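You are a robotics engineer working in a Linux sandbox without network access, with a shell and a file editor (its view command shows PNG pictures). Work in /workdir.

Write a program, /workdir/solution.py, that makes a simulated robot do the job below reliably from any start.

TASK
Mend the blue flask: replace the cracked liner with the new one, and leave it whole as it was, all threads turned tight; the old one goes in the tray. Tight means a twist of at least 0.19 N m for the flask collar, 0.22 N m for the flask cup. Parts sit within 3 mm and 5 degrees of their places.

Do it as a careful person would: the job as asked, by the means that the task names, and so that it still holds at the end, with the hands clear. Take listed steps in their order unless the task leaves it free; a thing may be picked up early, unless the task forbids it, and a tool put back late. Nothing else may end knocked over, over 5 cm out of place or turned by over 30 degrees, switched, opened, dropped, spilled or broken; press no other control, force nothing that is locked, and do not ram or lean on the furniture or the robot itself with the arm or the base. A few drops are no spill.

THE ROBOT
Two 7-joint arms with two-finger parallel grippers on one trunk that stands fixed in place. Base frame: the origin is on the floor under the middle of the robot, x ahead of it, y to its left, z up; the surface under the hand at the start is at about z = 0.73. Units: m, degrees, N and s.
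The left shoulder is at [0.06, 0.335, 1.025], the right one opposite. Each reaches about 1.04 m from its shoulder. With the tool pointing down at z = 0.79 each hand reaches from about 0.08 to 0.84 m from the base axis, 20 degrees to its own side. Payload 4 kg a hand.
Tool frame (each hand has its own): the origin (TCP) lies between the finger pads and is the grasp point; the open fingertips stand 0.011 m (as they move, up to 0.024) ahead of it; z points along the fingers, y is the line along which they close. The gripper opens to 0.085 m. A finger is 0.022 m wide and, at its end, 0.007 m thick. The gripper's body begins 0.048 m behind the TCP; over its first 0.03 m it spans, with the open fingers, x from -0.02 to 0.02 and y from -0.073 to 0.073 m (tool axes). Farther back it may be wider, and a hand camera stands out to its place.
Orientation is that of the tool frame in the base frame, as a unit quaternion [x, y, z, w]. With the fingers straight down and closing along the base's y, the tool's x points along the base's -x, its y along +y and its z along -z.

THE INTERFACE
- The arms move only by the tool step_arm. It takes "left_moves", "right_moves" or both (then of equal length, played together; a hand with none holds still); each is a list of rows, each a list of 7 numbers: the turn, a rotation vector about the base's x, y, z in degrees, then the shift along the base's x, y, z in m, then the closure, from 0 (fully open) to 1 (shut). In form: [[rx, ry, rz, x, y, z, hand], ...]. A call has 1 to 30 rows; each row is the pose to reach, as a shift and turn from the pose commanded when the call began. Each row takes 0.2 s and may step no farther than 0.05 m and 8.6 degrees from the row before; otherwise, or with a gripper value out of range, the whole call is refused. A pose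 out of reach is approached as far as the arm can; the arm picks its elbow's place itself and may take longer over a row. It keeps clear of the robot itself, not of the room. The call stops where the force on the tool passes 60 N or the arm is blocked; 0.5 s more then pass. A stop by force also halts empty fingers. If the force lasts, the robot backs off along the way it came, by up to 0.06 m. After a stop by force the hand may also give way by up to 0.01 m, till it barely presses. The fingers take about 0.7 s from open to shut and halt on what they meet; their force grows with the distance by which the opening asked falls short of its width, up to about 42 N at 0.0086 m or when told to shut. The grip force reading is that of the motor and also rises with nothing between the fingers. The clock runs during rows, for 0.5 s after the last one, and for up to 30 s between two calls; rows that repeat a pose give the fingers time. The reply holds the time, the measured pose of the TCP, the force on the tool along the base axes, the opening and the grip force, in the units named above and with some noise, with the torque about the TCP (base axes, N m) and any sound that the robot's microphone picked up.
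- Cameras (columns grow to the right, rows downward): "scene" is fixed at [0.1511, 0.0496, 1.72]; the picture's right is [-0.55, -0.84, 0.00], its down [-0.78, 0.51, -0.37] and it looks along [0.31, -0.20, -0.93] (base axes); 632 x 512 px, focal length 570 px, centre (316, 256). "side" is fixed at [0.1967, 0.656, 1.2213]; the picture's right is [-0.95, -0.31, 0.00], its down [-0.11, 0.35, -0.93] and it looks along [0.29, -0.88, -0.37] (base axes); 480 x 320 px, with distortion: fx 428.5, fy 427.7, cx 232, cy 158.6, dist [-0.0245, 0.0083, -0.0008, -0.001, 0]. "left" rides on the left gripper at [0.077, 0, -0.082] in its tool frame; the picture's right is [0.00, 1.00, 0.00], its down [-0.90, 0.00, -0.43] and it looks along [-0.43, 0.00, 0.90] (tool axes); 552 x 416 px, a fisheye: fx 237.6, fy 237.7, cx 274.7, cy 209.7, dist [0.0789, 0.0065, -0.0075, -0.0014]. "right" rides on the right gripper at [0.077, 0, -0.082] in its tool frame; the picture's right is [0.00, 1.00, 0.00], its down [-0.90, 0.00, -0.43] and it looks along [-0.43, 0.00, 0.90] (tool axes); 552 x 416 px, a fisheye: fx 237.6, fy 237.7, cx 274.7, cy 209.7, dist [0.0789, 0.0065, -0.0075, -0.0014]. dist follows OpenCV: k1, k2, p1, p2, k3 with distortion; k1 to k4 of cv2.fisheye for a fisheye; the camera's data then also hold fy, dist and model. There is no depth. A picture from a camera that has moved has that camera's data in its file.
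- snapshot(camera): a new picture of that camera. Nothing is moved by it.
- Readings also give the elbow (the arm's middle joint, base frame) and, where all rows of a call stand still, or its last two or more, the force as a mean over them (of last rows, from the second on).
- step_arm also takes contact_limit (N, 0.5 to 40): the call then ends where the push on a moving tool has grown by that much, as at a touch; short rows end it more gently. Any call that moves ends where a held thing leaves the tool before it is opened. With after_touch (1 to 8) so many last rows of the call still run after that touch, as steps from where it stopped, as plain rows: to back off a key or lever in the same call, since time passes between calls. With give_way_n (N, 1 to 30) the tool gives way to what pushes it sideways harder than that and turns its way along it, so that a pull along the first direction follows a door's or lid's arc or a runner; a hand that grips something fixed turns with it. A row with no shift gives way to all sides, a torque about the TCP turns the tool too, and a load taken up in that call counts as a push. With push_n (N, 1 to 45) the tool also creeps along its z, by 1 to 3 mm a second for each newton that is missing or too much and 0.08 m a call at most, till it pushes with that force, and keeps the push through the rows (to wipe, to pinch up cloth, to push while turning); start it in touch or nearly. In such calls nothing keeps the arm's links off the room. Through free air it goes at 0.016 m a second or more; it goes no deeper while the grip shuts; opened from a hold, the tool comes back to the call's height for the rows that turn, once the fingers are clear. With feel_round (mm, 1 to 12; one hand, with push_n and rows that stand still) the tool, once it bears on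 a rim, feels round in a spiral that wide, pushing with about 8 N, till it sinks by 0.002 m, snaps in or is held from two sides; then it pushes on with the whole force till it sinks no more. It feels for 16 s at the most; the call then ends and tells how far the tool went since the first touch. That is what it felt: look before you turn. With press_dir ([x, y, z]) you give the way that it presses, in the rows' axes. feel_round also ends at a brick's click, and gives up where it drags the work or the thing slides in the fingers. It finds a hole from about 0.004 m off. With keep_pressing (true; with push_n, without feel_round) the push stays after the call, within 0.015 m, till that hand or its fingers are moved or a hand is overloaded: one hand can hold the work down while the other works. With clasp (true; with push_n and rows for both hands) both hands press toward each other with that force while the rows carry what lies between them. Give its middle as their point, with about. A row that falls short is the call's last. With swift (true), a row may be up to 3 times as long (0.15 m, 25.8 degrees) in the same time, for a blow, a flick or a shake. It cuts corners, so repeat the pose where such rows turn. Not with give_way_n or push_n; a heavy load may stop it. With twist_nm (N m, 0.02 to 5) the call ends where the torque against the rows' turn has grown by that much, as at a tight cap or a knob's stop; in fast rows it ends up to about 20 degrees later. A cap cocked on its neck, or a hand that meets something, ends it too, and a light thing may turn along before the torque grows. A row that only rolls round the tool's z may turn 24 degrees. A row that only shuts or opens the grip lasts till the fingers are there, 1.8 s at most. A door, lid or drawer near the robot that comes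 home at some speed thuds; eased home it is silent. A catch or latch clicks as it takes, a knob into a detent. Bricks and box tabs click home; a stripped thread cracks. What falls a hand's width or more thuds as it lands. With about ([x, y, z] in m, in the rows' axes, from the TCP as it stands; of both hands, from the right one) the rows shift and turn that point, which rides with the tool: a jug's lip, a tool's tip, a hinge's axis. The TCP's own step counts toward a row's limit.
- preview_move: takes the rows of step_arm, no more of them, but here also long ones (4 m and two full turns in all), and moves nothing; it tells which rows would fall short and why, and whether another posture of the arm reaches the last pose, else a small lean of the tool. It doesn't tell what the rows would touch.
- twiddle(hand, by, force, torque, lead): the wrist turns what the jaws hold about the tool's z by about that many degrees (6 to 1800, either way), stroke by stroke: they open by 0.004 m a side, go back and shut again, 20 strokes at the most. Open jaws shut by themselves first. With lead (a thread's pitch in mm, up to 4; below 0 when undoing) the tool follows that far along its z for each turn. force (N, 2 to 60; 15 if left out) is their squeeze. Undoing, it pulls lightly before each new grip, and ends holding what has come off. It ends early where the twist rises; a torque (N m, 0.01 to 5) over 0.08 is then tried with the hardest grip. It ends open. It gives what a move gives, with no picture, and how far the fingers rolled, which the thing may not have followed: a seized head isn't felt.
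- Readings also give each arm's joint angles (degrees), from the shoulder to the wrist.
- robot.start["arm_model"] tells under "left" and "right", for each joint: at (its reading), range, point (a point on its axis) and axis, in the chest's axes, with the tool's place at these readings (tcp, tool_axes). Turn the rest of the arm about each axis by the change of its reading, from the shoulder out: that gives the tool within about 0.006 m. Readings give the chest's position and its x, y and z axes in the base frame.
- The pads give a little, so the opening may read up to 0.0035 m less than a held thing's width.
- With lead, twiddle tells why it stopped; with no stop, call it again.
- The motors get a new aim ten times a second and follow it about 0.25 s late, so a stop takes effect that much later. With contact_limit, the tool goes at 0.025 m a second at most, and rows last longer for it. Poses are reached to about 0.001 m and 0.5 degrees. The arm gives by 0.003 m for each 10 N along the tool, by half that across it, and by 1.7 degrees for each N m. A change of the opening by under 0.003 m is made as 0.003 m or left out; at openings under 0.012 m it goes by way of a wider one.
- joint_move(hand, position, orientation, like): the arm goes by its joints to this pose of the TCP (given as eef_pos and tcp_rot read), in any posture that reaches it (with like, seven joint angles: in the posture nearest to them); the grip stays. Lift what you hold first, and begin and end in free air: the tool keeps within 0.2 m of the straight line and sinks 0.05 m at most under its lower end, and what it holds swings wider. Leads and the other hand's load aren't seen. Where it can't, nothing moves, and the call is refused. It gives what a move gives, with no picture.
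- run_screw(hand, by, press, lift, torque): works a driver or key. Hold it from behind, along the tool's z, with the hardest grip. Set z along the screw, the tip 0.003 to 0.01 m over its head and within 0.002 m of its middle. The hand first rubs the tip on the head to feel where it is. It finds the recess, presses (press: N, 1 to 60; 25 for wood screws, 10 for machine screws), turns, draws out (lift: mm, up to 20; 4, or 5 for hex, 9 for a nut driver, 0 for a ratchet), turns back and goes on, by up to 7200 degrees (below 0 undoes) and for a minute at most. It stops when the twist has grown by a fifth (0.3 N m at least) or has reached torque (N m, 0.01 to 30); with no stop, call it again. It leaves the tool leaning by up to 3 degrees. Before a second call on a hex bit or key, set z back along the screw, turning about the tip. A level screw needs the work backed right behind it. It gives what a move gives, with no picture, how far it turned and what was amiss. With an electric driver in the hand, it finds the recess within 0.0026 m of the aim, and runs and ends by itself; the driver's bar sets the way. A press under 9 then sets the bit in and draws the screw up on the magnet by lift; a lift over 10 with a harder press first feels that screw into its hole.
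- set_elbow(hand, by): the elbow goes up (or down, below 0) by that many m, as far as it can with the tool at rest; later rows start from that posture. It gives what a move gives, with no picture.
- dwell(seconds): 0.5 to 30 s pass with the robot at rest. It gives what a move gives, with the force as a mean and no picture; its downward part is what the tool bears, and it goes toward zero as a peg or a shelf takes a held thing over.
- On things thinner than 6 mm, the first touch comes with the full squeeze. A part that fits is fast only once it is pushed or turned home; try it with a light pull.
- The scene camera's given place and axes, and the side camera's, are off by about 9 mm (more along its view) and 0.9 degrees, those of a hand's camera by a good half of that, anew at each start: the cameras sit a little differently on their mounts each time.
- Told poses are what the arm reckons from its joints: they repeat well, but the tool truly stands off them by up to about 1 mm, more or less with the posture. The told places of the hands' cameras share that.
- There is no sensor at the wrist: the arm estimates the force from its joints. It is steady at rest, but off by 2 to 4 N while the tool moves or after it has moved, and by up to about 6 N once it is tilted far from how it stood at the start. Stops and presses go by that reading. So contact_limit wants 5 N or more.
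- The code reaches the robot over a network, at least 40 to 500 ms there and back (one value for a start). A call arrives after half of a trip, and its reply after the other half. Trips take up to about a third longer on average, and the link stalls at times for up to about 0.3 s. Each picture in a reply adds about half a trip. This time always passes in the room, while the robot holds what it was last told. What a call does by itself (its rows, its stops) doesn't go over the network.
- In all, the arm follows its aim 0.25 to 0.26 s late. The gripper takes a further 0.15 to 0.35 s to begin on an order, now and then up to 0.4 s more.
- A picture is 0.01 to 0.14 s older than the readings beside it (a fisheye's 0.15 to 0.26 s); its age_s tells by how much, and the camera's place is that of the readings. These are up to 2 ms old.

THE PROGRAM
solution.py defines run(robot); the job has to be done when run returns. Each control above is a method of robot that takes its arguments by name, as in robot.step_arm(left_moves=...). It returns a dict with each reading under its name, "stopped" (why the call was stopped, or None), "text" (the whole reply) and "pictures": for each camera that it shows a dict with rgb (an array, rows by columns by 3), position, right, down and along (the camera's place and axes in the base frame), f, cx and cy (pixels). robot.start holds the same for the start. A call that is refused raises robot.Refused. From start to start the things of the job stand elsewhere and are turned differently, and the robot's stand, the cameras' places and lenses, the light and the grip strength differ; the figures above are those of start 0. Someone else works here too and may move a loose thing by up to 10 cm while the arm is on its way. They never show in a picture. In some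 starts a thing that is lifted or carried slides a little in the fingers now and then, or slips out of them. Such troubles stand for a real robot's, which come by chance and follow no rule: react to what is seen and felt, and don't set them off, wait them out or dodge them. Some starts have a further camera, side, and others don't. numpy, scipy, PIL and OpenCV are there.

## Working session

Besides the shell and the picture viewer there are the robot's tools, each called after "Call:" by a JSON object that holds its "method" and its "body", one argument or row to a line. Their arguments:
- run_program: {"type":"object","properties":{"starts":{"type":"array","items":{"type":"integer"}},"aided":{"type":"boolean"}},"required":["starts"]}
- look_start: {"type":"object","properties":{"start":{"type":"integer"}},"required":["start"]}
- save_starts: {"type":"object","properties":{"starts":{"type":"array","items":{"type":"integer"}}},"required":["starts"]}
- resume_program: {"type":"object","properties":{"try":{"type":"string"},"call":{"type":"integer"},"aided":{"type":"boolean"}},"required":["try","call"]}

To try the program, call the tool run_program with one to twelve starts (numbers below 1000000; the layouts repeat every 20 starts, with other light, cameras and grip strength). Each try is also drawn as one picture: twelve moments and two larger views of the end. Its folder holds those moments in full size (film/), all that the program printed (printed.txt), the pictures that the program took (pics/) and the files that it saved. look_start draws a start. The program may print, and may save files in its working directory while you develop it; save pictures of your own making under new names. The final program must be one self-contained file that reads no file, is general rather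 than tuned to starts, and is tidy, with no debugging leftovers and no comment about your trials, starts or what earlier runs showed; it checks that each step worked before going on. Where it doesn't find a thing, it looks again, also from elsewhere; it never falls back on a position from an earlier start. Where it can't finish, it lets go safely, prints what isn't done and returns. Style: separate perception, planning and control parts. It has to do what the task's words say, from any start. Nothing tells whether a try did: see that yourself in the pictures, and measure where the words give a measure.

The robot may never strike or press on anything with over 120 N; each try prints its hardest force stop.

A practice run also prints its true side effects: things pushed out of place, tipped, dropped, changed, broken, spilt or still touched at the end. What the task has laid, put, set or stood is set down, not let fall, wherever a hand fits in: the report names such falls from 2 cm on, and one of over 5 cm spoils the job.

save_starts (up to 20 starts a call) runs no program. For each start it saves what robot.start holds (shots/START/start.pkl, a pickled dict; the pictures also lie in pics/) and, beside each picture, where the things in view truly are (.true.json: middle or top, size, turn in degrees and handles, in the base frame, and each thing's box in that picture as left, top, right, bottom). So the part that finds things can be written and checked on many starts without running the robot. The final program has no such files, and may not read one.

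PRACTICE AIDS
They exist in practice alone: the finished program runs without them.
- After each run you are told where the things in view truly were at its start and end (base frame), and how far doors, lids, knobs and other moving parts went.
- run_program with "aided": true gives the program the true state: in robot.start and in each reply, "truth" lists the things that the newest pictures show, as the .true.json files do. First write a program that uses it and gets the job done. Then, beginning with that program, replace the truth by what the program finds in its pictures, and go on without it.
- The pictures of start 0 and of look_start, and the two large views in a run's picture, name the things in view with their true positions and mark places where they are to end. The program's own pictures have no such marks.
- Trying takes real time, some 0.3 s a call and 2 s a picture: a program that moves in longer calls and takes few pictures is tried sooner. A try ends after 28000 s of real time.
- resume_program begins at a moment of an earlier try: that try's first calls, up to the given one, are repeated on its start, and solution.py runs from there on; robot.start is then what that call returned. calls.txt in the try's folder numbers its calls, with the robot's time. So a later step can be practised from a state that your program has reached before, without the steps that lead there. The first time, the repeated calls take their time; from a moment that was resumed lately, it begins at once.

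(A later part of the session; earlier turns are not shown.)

Call:
{"method": "run_program", "body": {
  "starts": [122,123,124,126,127,128,130,131,132,133,134,135],
  "aided": true
}}

```text
start 122: the program ran to its end; ended at 776 s after 343 calls; force stops 0; side effects: none; picture: runs/018_start122/film.png
truly, at the start (base frame, m): flask casing middle [0.514, 0.096, 0.805], turned -117.0 degrees; new liner middle [0.464, 0.196, 0.817], turned -163.0 degrees; flask cup middle [0.514, 0.096, 0.896], turned -117.0 degrees; tray top [0.415, -0.19, 0.734], turned -90.0 degrees; lemon box middle [0.465, 0.405, 0.739], turned -4.0 degrees; tray middle [0.415, -0.19, 0.745], turned -90.0 degrees; leaflet middle [0.75, 0.125, 0.863], turned -96.0 degrees
truly, at the end (base frame, m): flask casing middle [0.514, 0.094, 0.805], turned -119.0 degrees; new liner middle [0.514, 0.093, 0.825], turned 65.0 degrees; flask cup middle [0.514, 0.094, 0.896], turned -29.0 degrees; cracked liner middle [0.415, -0.192, 0.821], turned -42.0 degrees; leaflet middle [0.75, 0.125, 0.863], turned -96.0 degrees; lemon box middle [0.465, 0.405, 0.739], turned -4.0 degrees; tray middle [0.415, -0.19, 0.745], turned -90.0 degrees; lime box middle [0.485, 0.485, 0.739], turned 3.0 degrees
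truly, parts that move: teal mailer right inner wall turns from 90 (shut) to 0 (open) degrees: -0 at the start, -0 to -0 on the way, -0 at the end; teal mailer right wall top turns from 90 (shut) to 0 (open) degrees: -0 at the start, -0 to -0 on the way, -0 at the end; teal mailer right back ear turns from 90 (shut) to 0 (open) degrees: 0 at the start, 0 to 0 on the way, 0 at the end; teal mailer right lid wing turns from 90 (shut) to 0 (open) degrees: 0 at the start, 0 to 0 on the way, 0 at the end; teal mailer right outer wall turns from 90 (shut) to 0 (open) degrees: -0 at the start, -0 to -0 on the way, -0 at the end; teal mailer right front ear turns from 90 (shut) to 0 (open) degrees: -0 at the start, -0 to -0 on the way, -0 at the end

start 123: the program ran to its end; ended at 712 s after 350 calls; force stops 0; side effects: none; picture: runs/018_start123/film.png
truly, at the start (base frame, m): flask casing middle [0.468, -0.076, 0.805], turned -37.0 degrees; new liner middle [0.589, -0.082, 0.817], turned -54.0 degrees; flask cup middle [0.468, -0.076, 0.896], turned -37.0 degrees; tray top [0.465, -0.29, 0.734], turned -90.0 degrees; leaflet middle [0.755, 0.014, 0.863], turned -88.0 degrees; tray middle [0.465, -0.29, 0.745], turned -90.0 degrees; lemon box middle [0.515, 0.305, 0.739], turned -4.0 degrees
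truly, at the end (base frame, m): flask casing middle [0.468, -0.074, 0.805], turned -32.0 degrees; new liner middle [0.469, -0.075, 0.825], turned -161.0 degrees; flask cup middle [0.468, -0.074, 0.896], turned 56.0 degrees; cracked liner middle [0.465, -0.291, 0.821], turned 31.0 degrees; tray top [0.465, -0.29, 0.734], turned -90.0 degrees; tray middle [0.465, -0.29, 0.745], turned -90.0 degrees; leaflet middle [0.755, 0.014, 0.863], turned -88.0 degrees; lemon box middle [0.515, 0.305, 0.739], turned -4.0 degrees
truly, parts that move: teal mailer right inner wall turns from 90 (shut) to 0 (open) degrees: -0 at the start, -0 to -0 on the way, -0 at the end; teal mailer right wall top turns from 90 (shut) to 0 (open) degrees: -0 at the start, -0 to -0 on the way, -0 at the end; teal mailer right outer wall turns from 90 (shut) to 0 (open) degrees: -0 at the start, -0 to -0 on the way, -0 at the end; teal mailer right back ear turns from 90 (shut) to 0 (open) degrees: 0 at the start, 0 to 0 on the way, 0 at the end; teal mailer right front ear turns from 90 (shut) to 0 (open) degrees: -0 at the start, -0 to -0 on the way, -0 at the end; teal mailer right lid wing turns from 90 (shut) to 0 (open) degrees: 0 at the start, 0 to 0 on the way, 0 at the end

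start 124: the program ran to its end; ended at 675 s after 345 calls; force stops 0; side effects: none; picture: runs/018_start124/film.png
truly, at the start (base frame, m): flask casing middle [0.604, 0.167, 0.805], turned -80.0 degrees; new liner middle [0.696, 0.273, 0.817], turned -92.0 degrees; flask cup middle [0.604, 0.167, 0.896], turned -80.0 degrees; tray top [0.477, -0.038, 0.734], turned -168.0 degrees; tray middle [0.477, -0.038, 0.745], turned -168.0 degrees
truly, at the end (base frame, m): flask casing middle [0.603, 0.167, 0.805], turned -88.0 degrees; new liner middle [0.603, 0.166, 0.825], turned 150.0 degrees; flask cup middle [0.603, 0.167, 0.896], turned 7.0 degrees; cracked liner middle [0.475, -0.038, 0.821], turned -7.0 degrees; tray top [0.477, -0.038, 0.734], turned -168.0 degrees; lemon box middle [0.565, 0.405, 0.739], turned -4.0 degrees; lime box middle [0.585, 0.485, 0.739], turned 3.0 degrees; teal mailer right inner wall middle [0.445, 0.508, 0.731], turned to -0.0 degrees (shut 90.0, open 0.0); teal mailer right wall top middle [0.445, 0.535, 0.731], turned to -0.0 degrees (shut 90.0, open 0.0); teal mailer right back ear middle [0.517, 0.569, 0.731], turned to 0.0 degrees (shut 90.0, open 0.0); teal mailer right lid wing middle [0.593, 0.577, 0.731], turned to 0.0 degrees (shut 90.0, open 0.0); tray middle [0.477, -0.038, 0.745], turned -168.0 degrees; teal mailer right outer wall middle [0.445, 0.562, 0.731], turned to -0.0 degrees (shut 90.0, open 0.0)
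truly, parts that move: teal mailer right inner wall turns from 90 (shut) to 0 (open) degrees: -0 at the start, -0 to -0 on the way, -0 at the end; teal mailer right wall top turns from 90 (shut) to 0 (open) degrees: -0 at the start, -0 to -0 on the way, -0 at the end; teal mailer right lid wing turns from 90 (shut) to 0 (open) degrees: 0 at the start, 0 to 0 on the way, 0 at the end; teal mailer right back ear turns from 90 (shut) to 0 (open) degrees: 0 at the start, 0 to 0 on the way, 0 at the end; teal mailer right outer wall turns from 90 (shut) to 0 (open) degrees: -0 at the start, -0 to -0 on the way, -0 at the end; teal mailer tuck flap turns from 90 (shut) to 0 (open) degrees: -0 at the start, -0 to -0 on the way, -0 at the end; teal mailer lid turns from 90 (shut) to 0 (open) degrees: -0 at the start, -0 to -0 on the way, -0 at the end; teal mailer right front ear turns from 90 (shut) to 0 (open) degrees: -0 at the start, -0 to -0 on the way, -0 at the end

start 126: the program ran to its end; ended at 674 s after 327 calls; force stops 0; side effects: none; picture: runs/018_start126/film.png
truly, at the start (base frame, m): flask casing middle [0.438, 0.033, 0.805], turned -127.0 degrees; new liner middle [0.569, 0.217, 0.817], turned -35.0 degrees; flask cup middle [0.438, 0.033, 0.896], turned -127.0 degrees; tray top [0.565, -0.24, 0.734], turned -90.0 degrees; lemon box middle [0.615, 0.355, 0.739], turned -4.0 degrees; teal mailer right inner wall middle [0.495, 0.458, 0.731], turned to -0.0 degrees (shut 90.0, open 0.0); teal mailer right wall top middle [0.495, 0.485, 0.731], turned to -0.0 degrees (shut 90.0, open 0.0); lime box middle [0.635, 0.435, 0.739], turned 3.0 degrees; teal mailer right outer wall middle [0.495, 0.512, 0.731], turned to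 -0.0 degrees (shut 90.0, open 0.0); teal mailer right front ear middle [0.423, 0.519, 0.731], turned to -0.0 degrees (shut 90.0, open 0.0); teal mailer right back ear middle [0.567, 0.519, 0.731], turned to 0.0 degrees (shut 90.0, open 0.0)
truly, at the end (base frame, m): flask casing middle [0.435, 0.032, 0.805], turned -133.0 degrees; new liner middle [0.435, 0.032, 0.825], turned -123.0 degrees; flask cup middle [0.435, 0.032, 0.896], turned -41.0 degrees; cracked liner middle [0.567, -0.244, 0.821], turned -72.0 degrees; tray middle [0.565, -0.24, 0.745], turned -90.0 degrees; lemon box middle [0.615, 0.355, 0.739], turned -4.0 degrees
truly, parts that move: teal mailer right inner wall turns from 90 (shut) to 0 (open) degrees: -0 at the start, -0 to -0 on the way, -0 at the end; teal mailer right wall top turns from 90 (shut) to 0 (open) degrees: -0 at the start, -0 to -0 on the way, -0 at the end; teal mailer right outer wall turns from 90 (shut) to 0 (open) degrees: -0 at the start, -0 to -0 on the way, -0 at the end; teal mailer right front ear turns from 90 (shut) to 0 (open) degrees: -0 at the start, -0 to -0 on the way, -0 at the end; teal mailer right back ear turns from 90 (shut) to 0 (open) degrees: 0 at the start, 0 to 0 on the way, 0 at the end; teal mailer right lid wing turns from 90 (shut) to 0 (open) degrees: 0 at the start, 0 to 0 on the way, 0 at the end; teal mailer back wall turns from 90 (shut) to 0 (open) degrees: -0 at the start, -0 to -0 on the way, -0 at the end

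start 127: the program ran to its end; ended at 601 s after 302 calls; force stops 0; side effects: none; picture: runs/018_start127/film.png
truly, at the start (base frame, m): flask casing middle [0.494, 0.02, 0.805], turned -11.0 degrees; new liner middle [0.4, 0.175, 0.817], turned -158.0 degrees; flask cup middle [0.494, 0.02, 0.896], turned -11.0 degrees; tray top [0.415, -0.19, 0.734], turned -90.0 degrees; tray middle [0.415, -0.19, 0.745], turned -90.0 degrees; lemon box middle [0.465, 0.405, 0.739], turned -4.0 degrees
truly, at the end (base frame, m): flask casing middle [0.494, 0.021, 0.805], turned -9.0 degrees; new liner middle [0.494, 0.02, 0.825], turned 77.0 degrees; flask cup middle [0.494, 0.021, 0.896], turned 78.0 degrees; cracked liner middle [0.416, -0.191, 0.821], turned 67.0 degrees; tray top [0.415, -0.19, 0.734], turned -90.0 degrees; leaflet middle [0.716, 0.073, 0.863], turned -91.0 degrees; tray middle [0.415, -0.19, 0.745], turned -90.0 degrees; lemon box middle [0.465, 0.405, 0.739], turned -4.0 degrees
truly, parts that move: teal mailer right inner wall turns from 90 (shut) to 0 (open) degrees: -0 at the start, -0 to -0 on the way, -0 at the end; teal mailer right wall top turns from 90 (shut) to 0 (open) degrees: -0 at the start, -0 to -0 on the way, -0 at the end; teal mailer right outer wall turns from 90 (shut) to 0 (open) degrees: -0 at the start, -0 to -0 on the way, -0 at the end; teal mailer right back ear turns from 90 (shut) to 0 (open) degrees: 0 at the start, 0 to 0 on the way, 0 at the end; teal mailer right lid wing turns from 90 (shut) to 0 (open) degrees: 0 at the start, 0 to 0 on the way, 0 at the end

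start 128: the program ran to its end; ended at 77 s after 36 calls; force stops 0; side effects: none; picture: runs/018_start128/film.png
truly, at the start (base frame, m): flask casing middle [0.36, 0.012, 0.805], turned -123.0 degrees; new liner middle [0.416, 0.187, 0.817], turned 169.0 degrees; flask cup middle [0.36, 0.012, 0.896], turned -123.0 degrees; tray top [0.415, -0.19, 0.734], turned -90.0 degrees; tray middle [0.415, -0.19, 0.745], turned -90.0 degrees
truly, at the end (base frame, m): flask casing middle [0.36, 0.012, 0.805], turned -123.0 degrees; new liner middle [0.501, 0.019, 0.817], turned 156.0 degrees; flask cup middle [0.36, 0.012, 0.896], turned -123.0 degrees; tray top [0.415, -0.19, 0.734], turned -90.0 degrees; tray middle [0.415, -0.19, 0.745], turned -90.0 degrees; lemon box middle [0.465, 0.405, 0.739], turned -4.0 degrees
truly, parts that move: teal mailer right inner wall turns from 90 (shut) to 0 (open) degrees: -0 at the start, -0 to -0 on the way, -0 at the end; teal mailer right wall top turns from 90 (shut) to 0 (open) degrees: -0 at the start, -0 to -0 on the way, -0 at the end; teal mailer right outer wall turns from 90 (shut) to 0 (open) degrees: -0 at the start, -0 to -0 on the way, -0 at the end; teal mailer right back ear turns from 90 (shut) to 0 (open) degrees: 0 at the start, 0 to 0 on the way, 0 at the end; teal mailer right lid wing turns from 90 (shut) to 0 (open) degrees: 0 at the start, 0 to 0 on the way, 0 at the end; teal mailer right front ear turns from 90 (shut) to 0 (open) degrees: -0 at the start, -0 to -0 on the way, -0 at the end
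Not done: the left hand fell short of a pose

start 130: the program ran to its end; ended at 576 s after 289 calls; force stops 0; side effects: none; picture: runs/018_start130/film.png
truly, at the start (base frame, m): flask casing middle [0.385, 0.064, 0.805], turned -71.0 degrees; new liner middle [0.482, 0.164, 0.817], turned -47.0 degrees; flask cup middle [0.385, 0.064, 0.896], turned -71.0 degrees; tray top [0.468, -0.137, 0.734], turned -27.0 degrees; lemon box middle [0.465, 0.305, 0.739], turned -4.0 degrees; lime box middle [0.485, 0.385, 0.739], turned 3.0 degrees; teal mailer right inner wall middle [0.345, 0.408, 0.731], turned to -0.0 degrees (shut 90.0, open 0.0); teal mailer right wall top middle [0.345, 0.435, 0.731], turned to -0.0 degrees (shut 90.0, open 0.0)
truly, at the end (base frame, m): flask casing middle [0.384, 0.063, 0.805], turned -71.0 degrees; new liner middle [0.384, 0.062, 0.825], turned -135.0 degrees; flask cup middle [0.384, 0.063, 0.896], turned 17.0 degrees; cracked liner middle [0.467, -0.138, 0.821], turned -4.0 degrees; lemon box middle [0.465, 0.305, 0.739], turned -4.0 degrees; tray middle [0.468, -0.137, 0.745], turned -27.0 degrees; teal mailer right inner wall middle [0.345, 0.408, 0.731], turned to -0.0 degrees (shut 90.0, open 0.0); lime box middle [0.485, 0.385, 0.739], turned 3.0 degrees; teal mailer right wall top middle [0.345, 0.435, 0.731], turned to -0.0 degrees (shut 90.0, open 0.0); teal mailer right outer wall middle [0.345, 0.462, 0.731], turned to -0.0 degrees (shut 90.0, open 0.0); teal mailer right back ear middle [0.417, 0.469, 0.731], turned to 0.0 degrees (shut 90.0, open 0.0); teal mailer right front ear middle [0.273, 0.469, 0.731], turned to -0.0 degrees (shut 90.0, open 0.0)
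truly, parts that move: teal mailer right inner wall turns from 90 (shut) to 0 (open) degrees: -0 at the start, -0 to -0 on the way, -0 at the end; teal mailer right wall top turns from 90 (shut) to 0 (open) degrees: -0 at the start, -0 to -0 on the way, -0 at the end; teal mailer right back ear turns from 90 (shut) to 0 (open) degrees: 0 at the start, 0 to 0 on the way, 0 at the end; teal mailer right outer wall turns from 90 (shut) to 0 (open) degrees: -0 at the start, -0 to -0 on the way, -0 at the end; teal mailer right lid wing turns from 90 (shut) to 0 (open) degrees: 0 at the start, 0 to 0 on the way, 0 at the end; teal mailer right front ear turns from 90 (shut) to 0 (open) degrees: -0 at the start, -0 to -0 on the way, -0 at the end; teal mailer back wall turns from 90 (shut) to 0 (open) degrees: -0 at the start, -0 to -0 on the way, -0 at the end; teal mailer front wall turns from 90 (shut) to 0 (open) degrees: 0 at the start, 0 to 0 on the way, 0 at the end

start 131: the program ran to its end; ended at 698 s after 307 calls; force stops 0; side effects: none; picture: runs/018_start131/film.png
truly, at the start (base frame, m): flask casing middle [0.618, 0.045, 0.805], turned -73.0 degrees; new liner middle [0.496, 0.075, 0.817], turned 47.0 degrees; flask cup middle [0.618, 0.045, 0.896], turned -73.0 degrees; tray top [0.515, -0.19, 0.734], turned -90.0 degrees; tray middle [0.515, -0.19, 0.745], turned -90.0 degrees
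truly, at the end (base frame, m): flask casing middle [0.619, 0.043, 0.805], turned -78.0 degrees; new liner middle [0.618, 0.043, 0.825], turned 41.0 degrees; flask cup middle [0.619, 0.043, 0.896], turned 13.0 degrees; cracked liner middle [0.519, -0.191, 0.821], turned 3.0 degrees; tray top [0.515, -0.19, 0.734], turned -90.0 degrees; leaflet middle [0.847, 0.014, 0.863], turned -95.0 degrees; tray middle [0.515, -0.19, 0.745], turned -90.0 degrees; lemon box middle [0.565, 0.405, 0.739], turned -4.0 degrees; lime box middle [0.585, 0.485, 0.739], turned 3.0 degrees
truly, parts that move: teal mailer right inner wall turns from 90 (shut) to 0 (open) degrees: -0 at the start, -0 to -0 on the way, -0 at the end; teal mailer right wall top turns from 90 (shut) to 0 (open) degrees: -0 at the start, -0 to -0 on the way, -0 at the end; teal mailer right outer wall turns from 90 (shut) to 0 (open) degrees: -0 at the start, -0 to -0 on the way, -0 at the end

start 132: the program ran to its end; ended at 587 s after 301 calls; force stops 0; side effects: none; picture: runs/018_start132/film.png
truly, at the start (base frame, m): flask casing middle [0.381, 0.167, 0.805], turned -21.0 degrees; new liner middle [0.357, -0.024, 0.817], turned -121.0 degrees; flask cup middle [0.381, 0.167, 0.896], turned -21.0 degrees; tray top [0.415, -0.19, 0.734], turned -90.0 degrees; tray middle [0.415, -0.19, 0.745], turned -90.0 degrees; lemon box middle [0.465, 0.405, 0.739], turned -4.0 degrees; lime box middle [0.485, 0.485, 0.739], turned 3.0 degrees
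truly, at the end (base frame, m): flask casing middle [0.38, 0.167, 0.805], turned -21.0 degrees; new liner middle [0.379, 0.168, 0.825], turned 149.0 degrees; flask cup middle [0.38, 0.167, 0.896], turned 66.0 degrees; cracked liner middle [0.418, -0.192, 0.821], turned 38.0 degrees; lemon box middle [0.465, 0.405, 0.739], turned -4.0 degrees; tray middle [0.415, -0.19, 0.745], turned -90.0 degrees; teal mailer right inner wall middle [0.345, 0.508, 0.731], turned to -0.0 degrees (shut 90.0, open 0.0); lime box middle [0.485, 0.485, 0.739], turned 3.0 degrees; teal mailer right wall top middle [0.345, 0.535, 0.731], turned to -0.0 degrees (shut 90.0, open 0.0); teal mailer right outer wall middle [0.345, 0.562, 0.731], turned to -0.0 degrees (shut 90.0, open 0.0); teal mailer right back ear middle [0.417, 0.569, 0.731], turned to 0.0 degrees (shut 90.0, open 0.0); teal mailer right front ear middle [0.272, 0.569, 0.731], turned to -0.0 degrees (shut 90.0, open 0.0)
truly, parts that move: teal mailer right inner wall turns from 90 (shut) to 0 (open) degrees: -0 at the start, -0 to -0 on the way, -0 at the end; teal mailer right wall top turns from 90 (shut) to 0 (open) degrees: -0 at the start, -0 to -0 on the way, -0 at the end; teal mailer right outer wall turns from 90 (shut) to 0 (open) degrees: -0 at the start, -0 to -0 on the way, -0 at the end; teal mailer right back ear turns from 90 (shut) to 0 (open) degrees: 0 at the start, 0 to 0 on the way, 0 at the end; teal mailer right front ear turns from 90 (shut) to 0 (open) degrees: -0 at the start, -0 to -0 on the way, -0 at the end; teal mailer right lid wing turns from 90 (shut) to 0 (open) degrees: 0 at the start, 0 to 0 on the way, 0 at the end; teal mailer front wall turns from 90 (shut) to 0 (open) degrees: 0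 at the start, 0 to 0 on the way, 0 at the end

start 133: the program ran to its end; ended at 662 s after 351 calls; force stops 0; side effects: none; picture: runs/018_start133/film.png
truly, at the start (base frame, m): flask casing middle [0.536, 0.073, 0.805], turned -88.0 degrees; new liner middle [0.437, 0.057, 0.817], turned 158.0 degrees; flask cup middle [0.536, 0.073, 0.896], turned -88.0 degrees; tray top [0.477, -0.08, 0.734], turned 92.0 degrees; lemon box middle [0.515, 0.255, 0.739], turned -4.0 degrees; tray middle [0.477, -0.08, 0.745], turned 92.0 degrees; teal mailer right inner wall middle [0.395, 0.358, 0.731], turned to -0.0 degrees (shut 90.0, open 0.0); lime box middle [0.535, 0.335, 0.739], turned 3.0 degrees; teal mailer right wall top middle [0.395, 0.385, 0.731], turned to -0.0 degrees (shut 90.0, open 0.0); teal mailer right outer wall middle [0.395, 0.412, 0.731], turned to -0.0 degrees (shut 90.0, open 0.0); teal mailer right back ear middle [0.467, 0.419, 0.731], turned to 0.0 degrees (shut 90.0, open 0.0); teal mailer right front ear middle [0.323, 0.419, 0.731], turned to -0.0 degrees (shut 90.0, open 0.0); leaflet middle [0.774, -0.144, 0.863], turned -90.0 degrees; teal mailer right lid wing middle [0.543, 0.427, 0.731], turned to 0.0 degrees (shut 90.0, open 0.0)
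truly, at the end (base frame, m): flask casing middle [0.535, 0.073, 0.805], turned -88.0 degrees; new liner middle [0.535, 0.073, 0.825], turned 37.0 degrees; flask cup middle [0.535, 0.073, 0.896], turned -1.0 degrees; cracked liner middle [0.479, -0.082, 0.821], turned -7.0 degrees; tray top [0.477, -0.08, 0.734], turned 92.0 degrees; lemon box middle [0.515, 0.255, 0.739], turned -4.0 degrees; lime box middle [0.535, 0.335, 0.739], turned 3.0 degrees; teal mailer right inner wall middle [0.395, 0.358, 0.731], turned to -0.0 degrees (shut 90.0, open 0.0); teal mailer right wall top middle [0.395, 0.385, 0.731], turned to -0.0 degrees (shut 90.0, open 0.0); teal mailer right back ear middle [0.467, 0.419, 0.731], turned to 0.0 degrees (shut 90.0, open 0.0); teal mailer right lid wing middle [0.543, 0.427, 0.731], turned to 0.0 degrees (shut 90.0, open 0.0); teal mailer right outer wall middle [0.395, 0.412, 0.731], turned to -0.0 degrees (shut 90.0, open 0.0); tray middle [0.477, -0.08, 0.745], turned 92.0 degrees; teal mailer right front ear middle [0.323, 0.419, 0.731], turned to -0.0 degrees (shut 90.0, open 0.0)
truly, parts that move: teal mailer right inner wall turns from 90 (shut) to 0 (open) degrees: -0 at the start, -0 to -0 on the way, -0 at the end; teal mailer right wall top turns from 90 (shut) to 0 (open) degrees: -0 at the start, -0 to -0 on the way, -0 at the end; teal mailer right outer wall turns from 90 (shut) to 0 (open) degrees: -0 at the start, -0 to -0 on the way, -0 at the end; teal mailer right back ear turns from 90 (shut) to 0 (open) degrees: 0 at the start, 0 to 0 on the way, 0 at the end; teal mailer right front ear turns from 90 (shut) to 0 (open) degrees: -0 at the start, -0 to -0 on the way, -0 at the end; teal mailer right lid wing turns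 from 90 (shut) to 0 (open) degrees: 0 at the start, 0 to 0 on the way, 0 at the end; teal mailer lid turns from 90 (shut) to 0 (open) degrees: -0 at the start, -0 to -0 on the way, -0 at the end; teal mailer back wall turns from 90 (shut) to 0 (open) degrees: -0 at the start, -0 to -0 on the way, -0 at the end

start 134: the program ran to its end; ended at 690 s after 335 calls; force stops 0; side effects: none; picture: runs/018_start134/film.png
truly, at the start (base frame, m): flask casing middle [0.51, 0.164, 0.805], turned -94.0 degrees; new liner middle [0.527, 0.247, 0.817], turned 124.0 degrees; flask cup middle [0.51, 0.164, 0.896], turned -94.0 degrees; tray top [0.328, 0.045, 0.734], turned 18.0 degrees; tray middle [0.328, 0.045, 0.745], turned 18.0 degrees; lemon box middle [0.465, 0.405, 0.739], turned -4.0 degrees; lime box middle [0.485, 0.485, 0.739], turned 3.0 degrees; teal mailer right inner wall middle [0.345, 0.508, 0.731], turned to -0.0 degrees (shut 90.0, open 0.0); teal mailer right back ear middle [0.417, 0.569, 0.731], turned to 0.0 degrees (shut 90.0, open 0.0); teal mailer right wall top middle [0.345, 0.535, 0.731], turned to -0.0 degrees (shut 90.0, open 0.0); teal mailer right lid wing middle [0.493, 0.577, 0.731], turned to 0.0 degrees (shut 90.0, open 0.0); teal mailer right outer wall middle [0.345, 0.562, 0.731], turned to -0.0 degrees (shut 90.0, open 0.0); teal mailer right front ear middle [0.272, 0.569, 0.731], turned to -0.0 degrees (shut 90.0, open 0.0); teal mailer back wall middle [0.419, 0.67, 0.731], turned to -0.0 degrees (shut 90.0, open 0.0); teal mailer lid middle [0.492, 0.67, 0.731], turned to -0.0 degrees (shut 90.0, open 0.0); leaflet middle [0.722, -0.097, 0.863], turned -91.0 degrees
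truly, at the end (base frame, m): flask casing middle [0.508, 0.167, 0.805], turned -98.0 degrees; new liner middle [0.508, 0.166, 0.825], turned -177.0 degrees; flask cup middle [0.508, 0.167, 0.896], turned -6.0 degrees; cracked liner middle [0.328, 0.045, 0.821], turned 49.0 degrees; tray top [0.328, 0.045, 0.734], turned 18.0 degrees; lemon box middle [0.465, 0.405, 0.739], turned -4.0 degrees; lime box middle [0.485, 0.485, 0.739], turned 3.0 degrees; teal mailer right inner wall middle [0.345, 0.508, 0.731], turned to -0.0 degrees (shut 90.0, open 0.0); teal mailer right lid wing middle [0.493, 0.577, 0.731], turned to 0.0 degrees (shut 90.0, open 0.0); teal mailer right wall top middle [0.345, 0.535, 0.731], turned to -0.0 degrees (shut 90.0, open 0.0); teal mailer right back ear middle [0.417, 0.569, 0.731], turned to 0.0 degrees (shut 90.0, open 0.0); tray middle [0.328, 0.045, 0.745], turned 18.0 degrees; teal mailer right outer wall middle [0.345, 0.562, 0.731], turned to -0.0 degrees (shut 90.0, open 0.0)
truly, parts that move: teal mailer right inner wall turns from 90 (shut) to 0 (open) degrees: -0 at the start, -0 to -0 on the way, -0 at the end; teal mailer right back ear turns from 90 (shut) to 0 (open) degrees: 0 at the start, 0 to 0 on the way, 0 at the end; teal mailer right wall top turns from 90 (shut) to 0 (open) degrees: -0 at the start, -0 to -0 on the way, -0 at the end; teal mailer right lid wing turns from 90 (shut) to 0 (open) degrees: 0 at the start, 0 to 0 on the way, 0 at the end; teal mailer right outer wall turns from 90 (shut) to 0 (open) degrees: -0 at the start, -0 to -0 on the way, -0 at the end; teal mailer right front ear turns from 90 (shut) to 0 (open) degrees: -0 at the start, -0 to -0 on the way, -0 at the end; teal mailer back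 wall turns from 90 (shut) to 0 (open) degrees: -0 at the start, -0 to -0 on the way, -0 at the end; teal mailer lid turns from 90 (shut) to 0 (open) degrees: -0 at the start, -0 to -0 on the way, -0 at the end

start 135: the program ran to its end; ended at 647 s after 323 calls; force stops 0; side effects: none; picture: runs/018_start135/film.png
truly, at the start (base frame, m): flask casing middle [0.373, -0.029, 0.805], turned -73.0 degrees; new liner middle [0.544, 0.205, 0.817], turned -100.0 degrees; flask cup middle [0.373, -0.029, 0.896], turned -73.0 degrees; tray top [0.415, -0.19, 0.734], turned -90.0 degrees; tray middle [0.415, -0.19, 0.745], turned -90.0 degrees; leaflet middle [0.705, -0.101, 0.863], turned -92.0 degrees; lemon box middle [0.465, 0.405, 0.739], turned -4.0 degrees
truly, at the end (base frame, m): flask casing middle [0.372, -0.026, 0.805], turned -75.0 degrees; new liner middle [0.372, -0.027, 0.825], turned -114.0 degrees; flask cup middle [0.372, -0.026, 0.896], turned 15.0 degrees; cracked liner middle [0.415, -0.19, 0.821], turned -5.0 degrees; tray middle [0.415, -0.19, 0.745], turned -90.0 degrees; leaflet middle [0.705, -0.101, 0.863], turned -92.0 degrees; lemon box middle [0.465, 0.405, 0.739], turned -4.0 degrees
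truly, parts that move: teal mailer right inner wall turns from 90 (shut) to 0 (open) degrees: -0 at the start, -0 to -0 on the way, -0 at the end; teal mailer right wall top turns from 90 (shut) to 0 (open) degrees: -0 at the start, -0 to -0 on the way, -0 at the end; teal mailer right lid wing turns from 90 (shut) to 0 (open) degrees: 0 at the start, 0 to 0 on the way, 0 at the end; teal mailer right back ear turns from 90 (shut) to 0 (open) degrees: 0 at the start, 0 to 0 on the way, 0 at the end; teal mailer right outer wall turns from 90 (shut) to 0 (open) degrees: -0 at the start, -0 to -0 on the way, -0 at the end
```

```bash
cd /workdir && ls && wc -l src/* dev/* && cat src/a_head.py src/b_view.py
```

```text
dev
pics
runs
shots
solution.py
src
start0
tmp
   124 src/a_head.py
   224 src/b_view.py
   248 src/c_find.py
   334 src/d_plan.py
   153 src/e_control.py
   357 src/f_job.py
    28 dev/col.py
    26 dev/e1.py
    51 dev/e10.py
    11 dev/e2.py
    18 dev/e3.py
    30 dev/e4.py
    38 dev/e5.py
    29 dev/e6.py
    13 dev/e7.py
    26 dev/e8.py
    28 dev/e9.py
    25 dev/geo.py
    36 dev/hook.py
    17 dev/lay.py
    53 dev/lib.py
     0 dev/log.txt
     3 dev/mk.sh
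    13 dev/mont.py
    28 dev/rec.py
    19 dev/replay.py
    38 dev/s1.py
     8 dev/s2.py
    24 dev/show.py
    10 dev/t1.py
    11 dev/t10.py
    22 dev/t11.py
    20 dev/t2.py
    26 dev/t3.py
     7 dev/t4.py
    12 dev/t5.py
    37 dev/t6.py
    12 dev/t7.py
     7 dev/t8.py
    13 dev/t9.py
     6 dev/x1.py
    80 dev/xlib.py
  2265 total
"""Mend the blue flask: swap its cracked liner for the new one and screw it together again.

The left hand holds the casing from the side while the right hand works from above.
The file has five parts: known shapes, perception, planning, control and the job itself.
Lengths are in metres and angles in degrees, in the robot's base frame.
"""
from dataclasses import dataclass, replace
from functools import cached_property, partial
from itertools import combinations, islice

import cv2
import numpy as np
from scipy import ndimage
from scipy.spatial.transform import Rotation


def say(*a):
    pass


# ======================================================================================
# Known shapes
# ======================================================================================

TABLE_GUESS = 0.73
UP = np.array([0.0, 0.0, 1.0])
FULL_GAP = 0.085
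CAMERA_IN_TOOL = np.array([0.077, 0.0, -0.082])
CAMERA_AXES_IN_TOOL = np.array([[0.0, 1.0, 0.0], [-0.902, 0.0, -0.432], [-0.432, 0.0, 0.902]])


def wrap(angle):
    return (angle + 180.0) % 360.0 - 180.0


def heading(angle):
    return np.array([np.cos(np.radians(angle)), np.sin(np.radians(angle))])


def rotation(vector):
    return Rotation.from_rotvec(vector, degrees=True).as_matrix()


def at(xy, z):
    return np.array([xy[0], xy[1], z], float)


@dataclass(frozen=True)
class Shape:
    """A round part. Its outline and its circular edges (the top one first) are (radius, height over its foot)."""
    name: str
    outline: tuple
    rings: tuple
    colour: str
    grip_height: float = 0.0    # of the tool's centre over the foot
    width: float = 0.0          # where it is gripped
    seat: float = 0.0           # of its foot over the casing's foot, when it is in place
    pitch: float = 0.0          # of its thread

    @property
    def height(self):
        return self.outline[-1][1]

    @property
    def radius(self):
        return max(radius for radius, _ in self.outline)

    def radius_at(self, height):
        radii, heights = np.transpose(self.outline)
        return np.interp(height, heights, radii, left=0.0, right=0.0)


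def in_millimetres(*pairs):
    return tuple((a / 1000, b / 1000) for a, b in pairs)


CASING = Shape("casing", in_millimetres((32.5, 0), (32.5, 126), (29.5, 126.1), (29.5, 138), (26.3, 138.1), (26.3, 150)),
               in_millimetres((24, 150), (26.3, 150), (32.5, 126), (32.5, 0)), "blue", 0.085, 0.065)
NEW_LINER = Shape("new liner",
                  in_millimetres((21, 0), (23, 4), (23, 140), (22, 146), (19.5, 151.5), (16.5, 155), (16.5, 174)),
                  in_millimetres((13.3, 174), (16.5, 174), (16.5, 155)), "dark", 0.180, 0.033, 0.008)
OLD_LINER = replace(NEW_LINER, name="cracked liner")
COLLAR = Shape("collar", in_millimetres((29, 0), (29, 22), (20.3, 31), (20.3, 37.5)),
               in_millimetres((20.3, 37.5), (17.3, 37.5), (29, 22), (29, 0)), "black", 0.026, 0.058, 0.138, 0.003)
STOPPER = Shape("stopper", in_millimetres((12.5, 0), (13, 14.9), (19, 15), (19, 29), (17, 31)),
                in_millimetres((18.3, 30.3), (19, 15)), "red", 0.0345, 0.038, 0.167)
CUP = Shape("cup", in_millimetres((32.5, 0), (32.5, 38), (28.2, 76.5), (27, 79), (25, 80)),
            in_millimetres((27, 79), (32.5, 0)), "cream", 0.044, 0.065, 0.126, 0.004)
ASSEMBLY = (NEW_LINER, COLLAR, STOPPER, CUP)
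THREAD_LENGTH = 0.006
TRAY_SIZE = np.array([0.23, 0.13, 0.03])
TRAY_FLOOR = 0.004


def flask_shape(parts):
    """The casing with these parts in place, as one shape."""
    parts = [CASING, *parts]
    corners = sorted({round(part.seat + height, 5) for part in parts for _, height in part.outline})
    heights = [corners[0]] + [h + d for h in corners[1:-1] for d in (-1e-6, 1e-6)] + [corners[-1] - 1e-6]
    outline = tuple((max(float(part.radius_at(h - part.seat)) for part in parts), h) for h in heights)
    parts.sort(key=lambda part: -part.seat - part.height)
    rings = tuple((radius, part.seat + height) for part in parts for radius, height in part.rings)
    return Shape("flask", outline, rings, parts[0].colour)


def hand_boxes(gap):
    """The fingers and the palm as boxes (low corner, high corner) in the tool frame, at a finger gap."""
    tip = 0.0245 - 0.0135 * (gap / FULL_GAP) ** 3
    half = gap / 2
    boxes = [((-0.030, -0.040, -0.090), (0.030, 0.040, -0.064))]
    for side in (-1, 1):
        for inner, outer, back, front, width in ((half, half + 0.010, tip - 0.040, tip, 0.011),
                                                 (half + 0.004, half + 0.031, tip - 0.062, tip - 0.040, 0.016),
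                                                 (half / 2 + 0.008, half + 0.031, -0.085, tip - 0.055, 0.020)):
            low, high = sorted((side * inner, side * outer))
            boxes.append(((-width, low, back), (width, high, front)))
    return np.array(boxes)


def box_points(box, step):
    """Points on the faces of a box."""
    axes = [np.linspace(low, high, int(np.ceil((high - low) / step)) + 1) for low, high in zip(*box)]
    points = np.stack(np.meshgrid(*axes, indexing="ij"), -1).reshape(-1, 3)
    return points[(np.isclose(points, box[0]) | np.isclose(points, box[1])).any(1)]


# ======================================================================================
# Perception: pictures and the calibration of the hand cameras
# ======================================================================================

def ramp(value, low, high):
    """0 at low and beyond, 1 at high and beyond."""
    return np.clip((value - low) / (high - low), 0.0, 1.0)


class Camera:
    """What is learnt about a hand camera: how it sits on its mount and how it sees wood."""

    def __init__(self):
        self.mount = np.zeros(6)
        self.wood = np.zeros(2)


class View:
    """One picture of a hand camera, placed in the base frame."""

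    def __init__(self, picture, camera, gap):
        self.picture, self.camera, self.gap = picture, camera, gap
        self.told_origin = np.array(picture["position"], float)
        self.told_axes = Rotation.from_matrix([picture[k] for k in ("right", "down", "along")]).as_matrix()
        self.focal = np.array([picture["f"], picture["fy"]])
        self.centre = np.array([picture["cx"], picture["cy"]])
        self.log = cv2.GaussianBlur(np.log(picture["rgb"].astype(np.float32) + 8), (0, 0), 0.7)
        self.place(camera.mount)

    def place(self, mount):
        self.origin = self.told_origin + mount[3:] @ self.told_axes
        self.axes = rotation(mount[:3]).T @ self.told_axes
        self.clear = self.unhidden()

    def trim(self, shift):
        """Corrects the camera's mount so that what this view shows appears moved by a shift."""
        self.camera.mount[3:] += self.told_axes @ shift
        self.place(self.camera.mount)

    def distort(self, angle):
        return angle * np.polyval([*self.picture["dist"][::-1], 1.0], angle * angle)

    def project(self, points):
        local = (points - self.origin) @ self.axes.T
        spread = np.hypot(local[..., 0], local[..., 1]) + 1e-9
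        angle = np.minimum(np.arctan2(spread, local[..., 2]), 1.45)
        return self.centre + self.focal * local[..., :2] * (self.distort(angle) / spread)[..., None]

    def bearings(self, pixels):
        """Unit rays through pixels, in the camera's own axes."""
        flat = (pixels - self.centre) / self.focal
        spread = np.linalg.norm(flat, axis=-1) + 1e-9
        angles = np.linspace(0, 1.4, 600)
        angle = np.interp(spread, self.distort(angles), angles)
        return np.concatenate([flat * (np.sin(angle) / spread)[..., None], np.cos(angle)[..., None]], -1)

    def read(self, image, pixels):
        """Values of an image at pixels of any shape; zero outside it."""
        flat = pixels.reshape(-1, 2).astype(np.float32)
        padded = np.resize(flat, (-(-len(flat) // 1024), 1024, 2))
        values = cv2.remap(image, padded, None, cv2.INTER_LINEAR)
        return values.reshape(-1, *image.shape[2:])[:len(flat)].reshape(*pixels.shape[:-1], *image.shape[2:])

    def unhidden(self):
        """1 where the picture shows the room, 0 on the hand's own fingers and outside the lens."""
        mask = np.zeros(self.log.shape[:2], np.uint8)
        cv2.circle(mask, tuple(self.centre.round().astype(int)), 268, 1, -1)
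        for box in hand_boxes(self.gap):
            points = (box_points(box, 0.01) - CAMERA_IN_TOOL) @ CAMERA_AXES_IN_TOOL.T
            pixels = self.project(self.told_origin + points @ self.told_axes)
            cv2.fillConvexPoly(mask, cv2.convexHull(pixels.round().astype(np.int32)), 0)
        return cv2.erode(mask, np.ones((5, 5)), borderValue=0).astype(np.float32)

    @cached_property
    def chroma(self):
        """Red against green and green against blue."""
        return -np.diff(cv2.GaussianBlur(self.log, (0, 0), 0.8), axis=2)

    @cached_property
    def tones(self):
        """Brightness and two colour differences, for finding edges."""
        mix = np.array([[0.33, 0.34, 0.33], [1.0, -1.0, 0.0], [0.0, 1.0, -1.0]], np.float32)
        tones = cv2.GaussianBlur(self.picture["rgb"].astype(np.float32) @ mix.T, (0, 0), 0.8)
        return tones * (130 / max(np.percentile(tones[..., 0][self.clear > 0], 80), 30)).astype(np.float32)

    @cached_property
    def colours(self):
        """How much each pixel looks like each material, from 0 to 1."""
        red, yellow = np.moveaxis(self.chroma - self.camera.wood.astype(np.float32), 2, 0)
        wood = ramp(yellow, -0.28, -0.16) * ramp(yellow, 0.30, 0.20) * ramp(abs(red), 0.17, 0.10)
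        light = self.log[..., 1]
        shade = light - np.percentile(light[self.clear > 0], 80)
        pale = ramp(yellow, -0.14, -0.24) * ramp(yellow, -0.85, -0.75) * ramp(abs(red + 0.12), 0.26, 0.18)
        return {"wood": wood,
                "blue": ramp(yellow, -0.62, -0.78) * ramp(red, -0.18, -0.30),
                "red": ramp(red, 0.25, 0.45),
                "cream": pale * ramp(yellow + red, -0.72, -0.58) * ramp(shade, -0.9, -0.5),
                "pale": pale,
                "dull": pale * ramp(shade, 0.25, -0.1),
                "black": ramp(yellow, -0.15, -0.3) * ramp(shade, -0.4, -0.8),
                "dark": ramp(yellow, -0.1, -0.25) * (0.4 + 0.6 * ramp(shade, -0.4, -1.2))}


class Grid:
    """Square cells over the part of the table that the hands can work on."""

    def __init__(self, step, low=(0.12, -0.66), high=(0.92, 0.66)):
        self.step, self.low = step, np.array(low)
        self.xy = np.stack(np.meshgrid(*[np.arange(a, b, step) for a, b in zip(low, high)], indexing="ij"), -1)

    def points(self, z):
        return np.dstack([self.xy, np.full(self.xy.shape[:2], z)])

    def read(self, image, xy):
        cells = np.moveaxis((np.asarray(xy) - self.low) / self.step, -1, 0)
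        values = ndimage.map_coordinates(image, cells.reshape(2, -1), order=1, mode="nearest")
        return values.reshape(cells.shape[1:])


def learn_wood(views):
    """The commonest colour of the table top in the pictures of one camera."""
    points = Grid(0.01, (0.36, -0.3), (0.56, 0.3)).points(TABLE_GUESS)
    samples = []
    for view in views:
        pixels = view.project(points)
        samples.append(view.read(view.chroma, pixels)[view.read(view.clear, pixels) > 0.99])
    samples = np.concatenate(samples)
    return np.median(samples[samples[:, 1] > np.percentile(samples[:, 1], 45)], axis=0)


def grain_map(view, grid, table):
    """The wood grain as seen from straight above, and where it is seen well."""
    points = grid.points(table)
    pixels = view.project(points)
    light = view.read(view.log.mean(2), pixels)
    near = np.linalg.norm(points - view.origin, axis=2) < 1.55 * (view.origin[2] - table)
    good = ((view.read(view.colours["wood"] * view.clear, pixels) > 0.5) & near).astype(np.float32)
    good = cv2.erode(cv2.medianBlur(good, 5), np.ones((5, 5)))
    mean = cv2.GaussianBlur(light * good, (0, 0), 3.5) / (cv2.GaussianBlur(good, (0, 0), 3.5) + 1e-6)
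    return cv2.GaussianBlur(np.clip(light - mean, -0.08, 0.08) * good, (0, 0), 0.7), good


def match_grain(first, second, reach, half=20):
    """Cells of the first grain map, where they lie in the second, and the 2x2 weight of each match."""
    (grain_a, good_a), (grain_b, good_b) = first, second
    shared = cv2.blur(good_a * good_b, (2 * half + 1,) * 2)
    edge, matches = half + reach, []
    for row in range(edge, shared.shape[0] - edge - 1, 3 * half // 2):
        for col in range(edge, shared.shape[1] - edge - 1, 3 * half // 2):
            if shared[row, col] < 0.75:
                continue
            score = cv2.matchTemplate(grain_b[row - edge:row + edge + 1, col - edge:col + edge + 1],
                                      grain_a[row - half:row + half + 1, col - half:col + half + 1],
                                      cv2.TM_CCORR_NORMED)
            i, j = np.unravel_index(score.argmax(), score.shape)
            if score[i, j] < 0.45 or min(i, j) == 0 or max(i, j) == 2 * reach:
                continue
            s = score[i - 1:i + 2, j - 1:j + 2].astype(float)
            cross = (s[0, 2] + s[2, 0] - s[0, 0] - s[2, 2]) / 4
            curve = np.array([[2 * s[1, 1] - s[0, 1] - s[2, 1], cross], [cross, 2 * s[1, 1] - s[1, 0] - s[1, 2]]])
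            if np.linalg.eigvalsh(curve)[0] < 0.01:
                continue
            peak = np.linalg.solve(curve, [(s[2, 1] - s[0, 1]) / 2, (s[1, 2] - s[1, 0]) / 2])
            if abs(peak).max() < 1.5:
                cell = np.array([row, col])
                matches.append((cell, cell + peak + (i - reach, j - reach),
                                np.linalg.cholesky(curve / np.trace(curve) * 2).T))
    return matches


def calibrate(views):
    """Fits the cameras' mounts and the table's height so that the grain agrees between the views.

    Returns the table's height and the number of grain patches that agree within a millimetre.
    """
    cameras = list({id(view.camera): view.camera for view in views}.values())
    owner = np.array([cameras.index(view.camera) for view in views])
    told_origin = np.array([view.told_origin for view in views])
    told_axes = np.array([view.told_axes for view in views])
    mount_spread = np.array([0.6, 0.6, 0.6, 0.004, 0.004, 0.004])
    pose_spread = np.array([0.04, 0.04, 0.04, 0.0003, 0.0003, 0.0003])
    grid, unknowns = Grid(0.0016), np.zeros(1 + 6 * len(cameras) + 6 * len(views))

    def unpack(x):
        mounts = x[1:1 + 6 * len(cameras)].reshape(-1, 6) * mount_spread
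        return TABLE_GUESS + 0.001 * x[0], mounts, mounts[owner] + x[-6 * len(views):].reshape(-1, 6) * pose_spread

    def misfit(x):
        table, _, poses = unpack(x)
        origins = told_origin + np.einsum("ni,nij->nj", poses[:, 3:], told_axes)
        axes = np.einsum("nji,njk->nik", rotation(poses[:, :3]), told_axes)
        rays = np.einsum("mpi,mpij->mpj", bearings, axes[pairs])
        hits = origins[pairs] + rays * ((table - origins[pairs][..., 2]) / rays[..., 2])[..., None]
        return np.einsum("mij,mj->mi", weights, hits[:, 0, :2] - hits[:, 1, :2])

    for reach in (14, 4):
        table = unpack(unknowns)[0]
        maps = [grain_map(view, grid, table) for view in views]
        pairs, bearings, weights = [], [], []
        for pair in combinations(range(len(views)), 2):
            for *cells, weight in match_grain(maps[pair[0]], maps[pair[1]], reach):
                pairs.append(pair)
                weights.append(weight)
                bearings.append([views[k].bearings(views[k].project(at(grid.low + grid.step * cell, table)))
                                 for k, cell in zip(pair, cells)])
        if len(pairs) < 30:
            return table, 0
        pairs, bearings, weights = np.array(pairs), np.array(bearings), np.array(weights)
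        for tolerance in (0.006, 0.002, 0.0008, 0.0005):
            errors = misfit(unknowns)
            trust = 1 / np.sqrt(1 + (errors ** 2).sum(1, keepdims=True) / tolerance ** 2) / (1.5 * tolerance)
            slopes = np.array([((misfit(unknowns + 1e-3 * step) - errors) * trust).ravel() / 1e-3
                               for step in np.eye(len(unknowns))])
            unknowns = unknowns - np.linalg.solve(slopes @ slopes.T + np.eye(len(unknowns)),
                                                  slopes @ (errors * trust).ravel() + unknowns)
        table, mounts, _ = unpack(unknowns)
        for camera, mount in zip(cameras, mounts):
            camera.mount = mount
        for view in views:
            view.place(view.camera.mount)
    say('calib', len(pairs), np.median(np.linalg.norm(misfit(unknowns), axis=1)) * 1000, unknowns[-6 * len(views):].reshape(-1, 6).std(0))
    return table, int((np.linalg.norm(misfit(unknowns), axis=1) < 0.001).sum())
```

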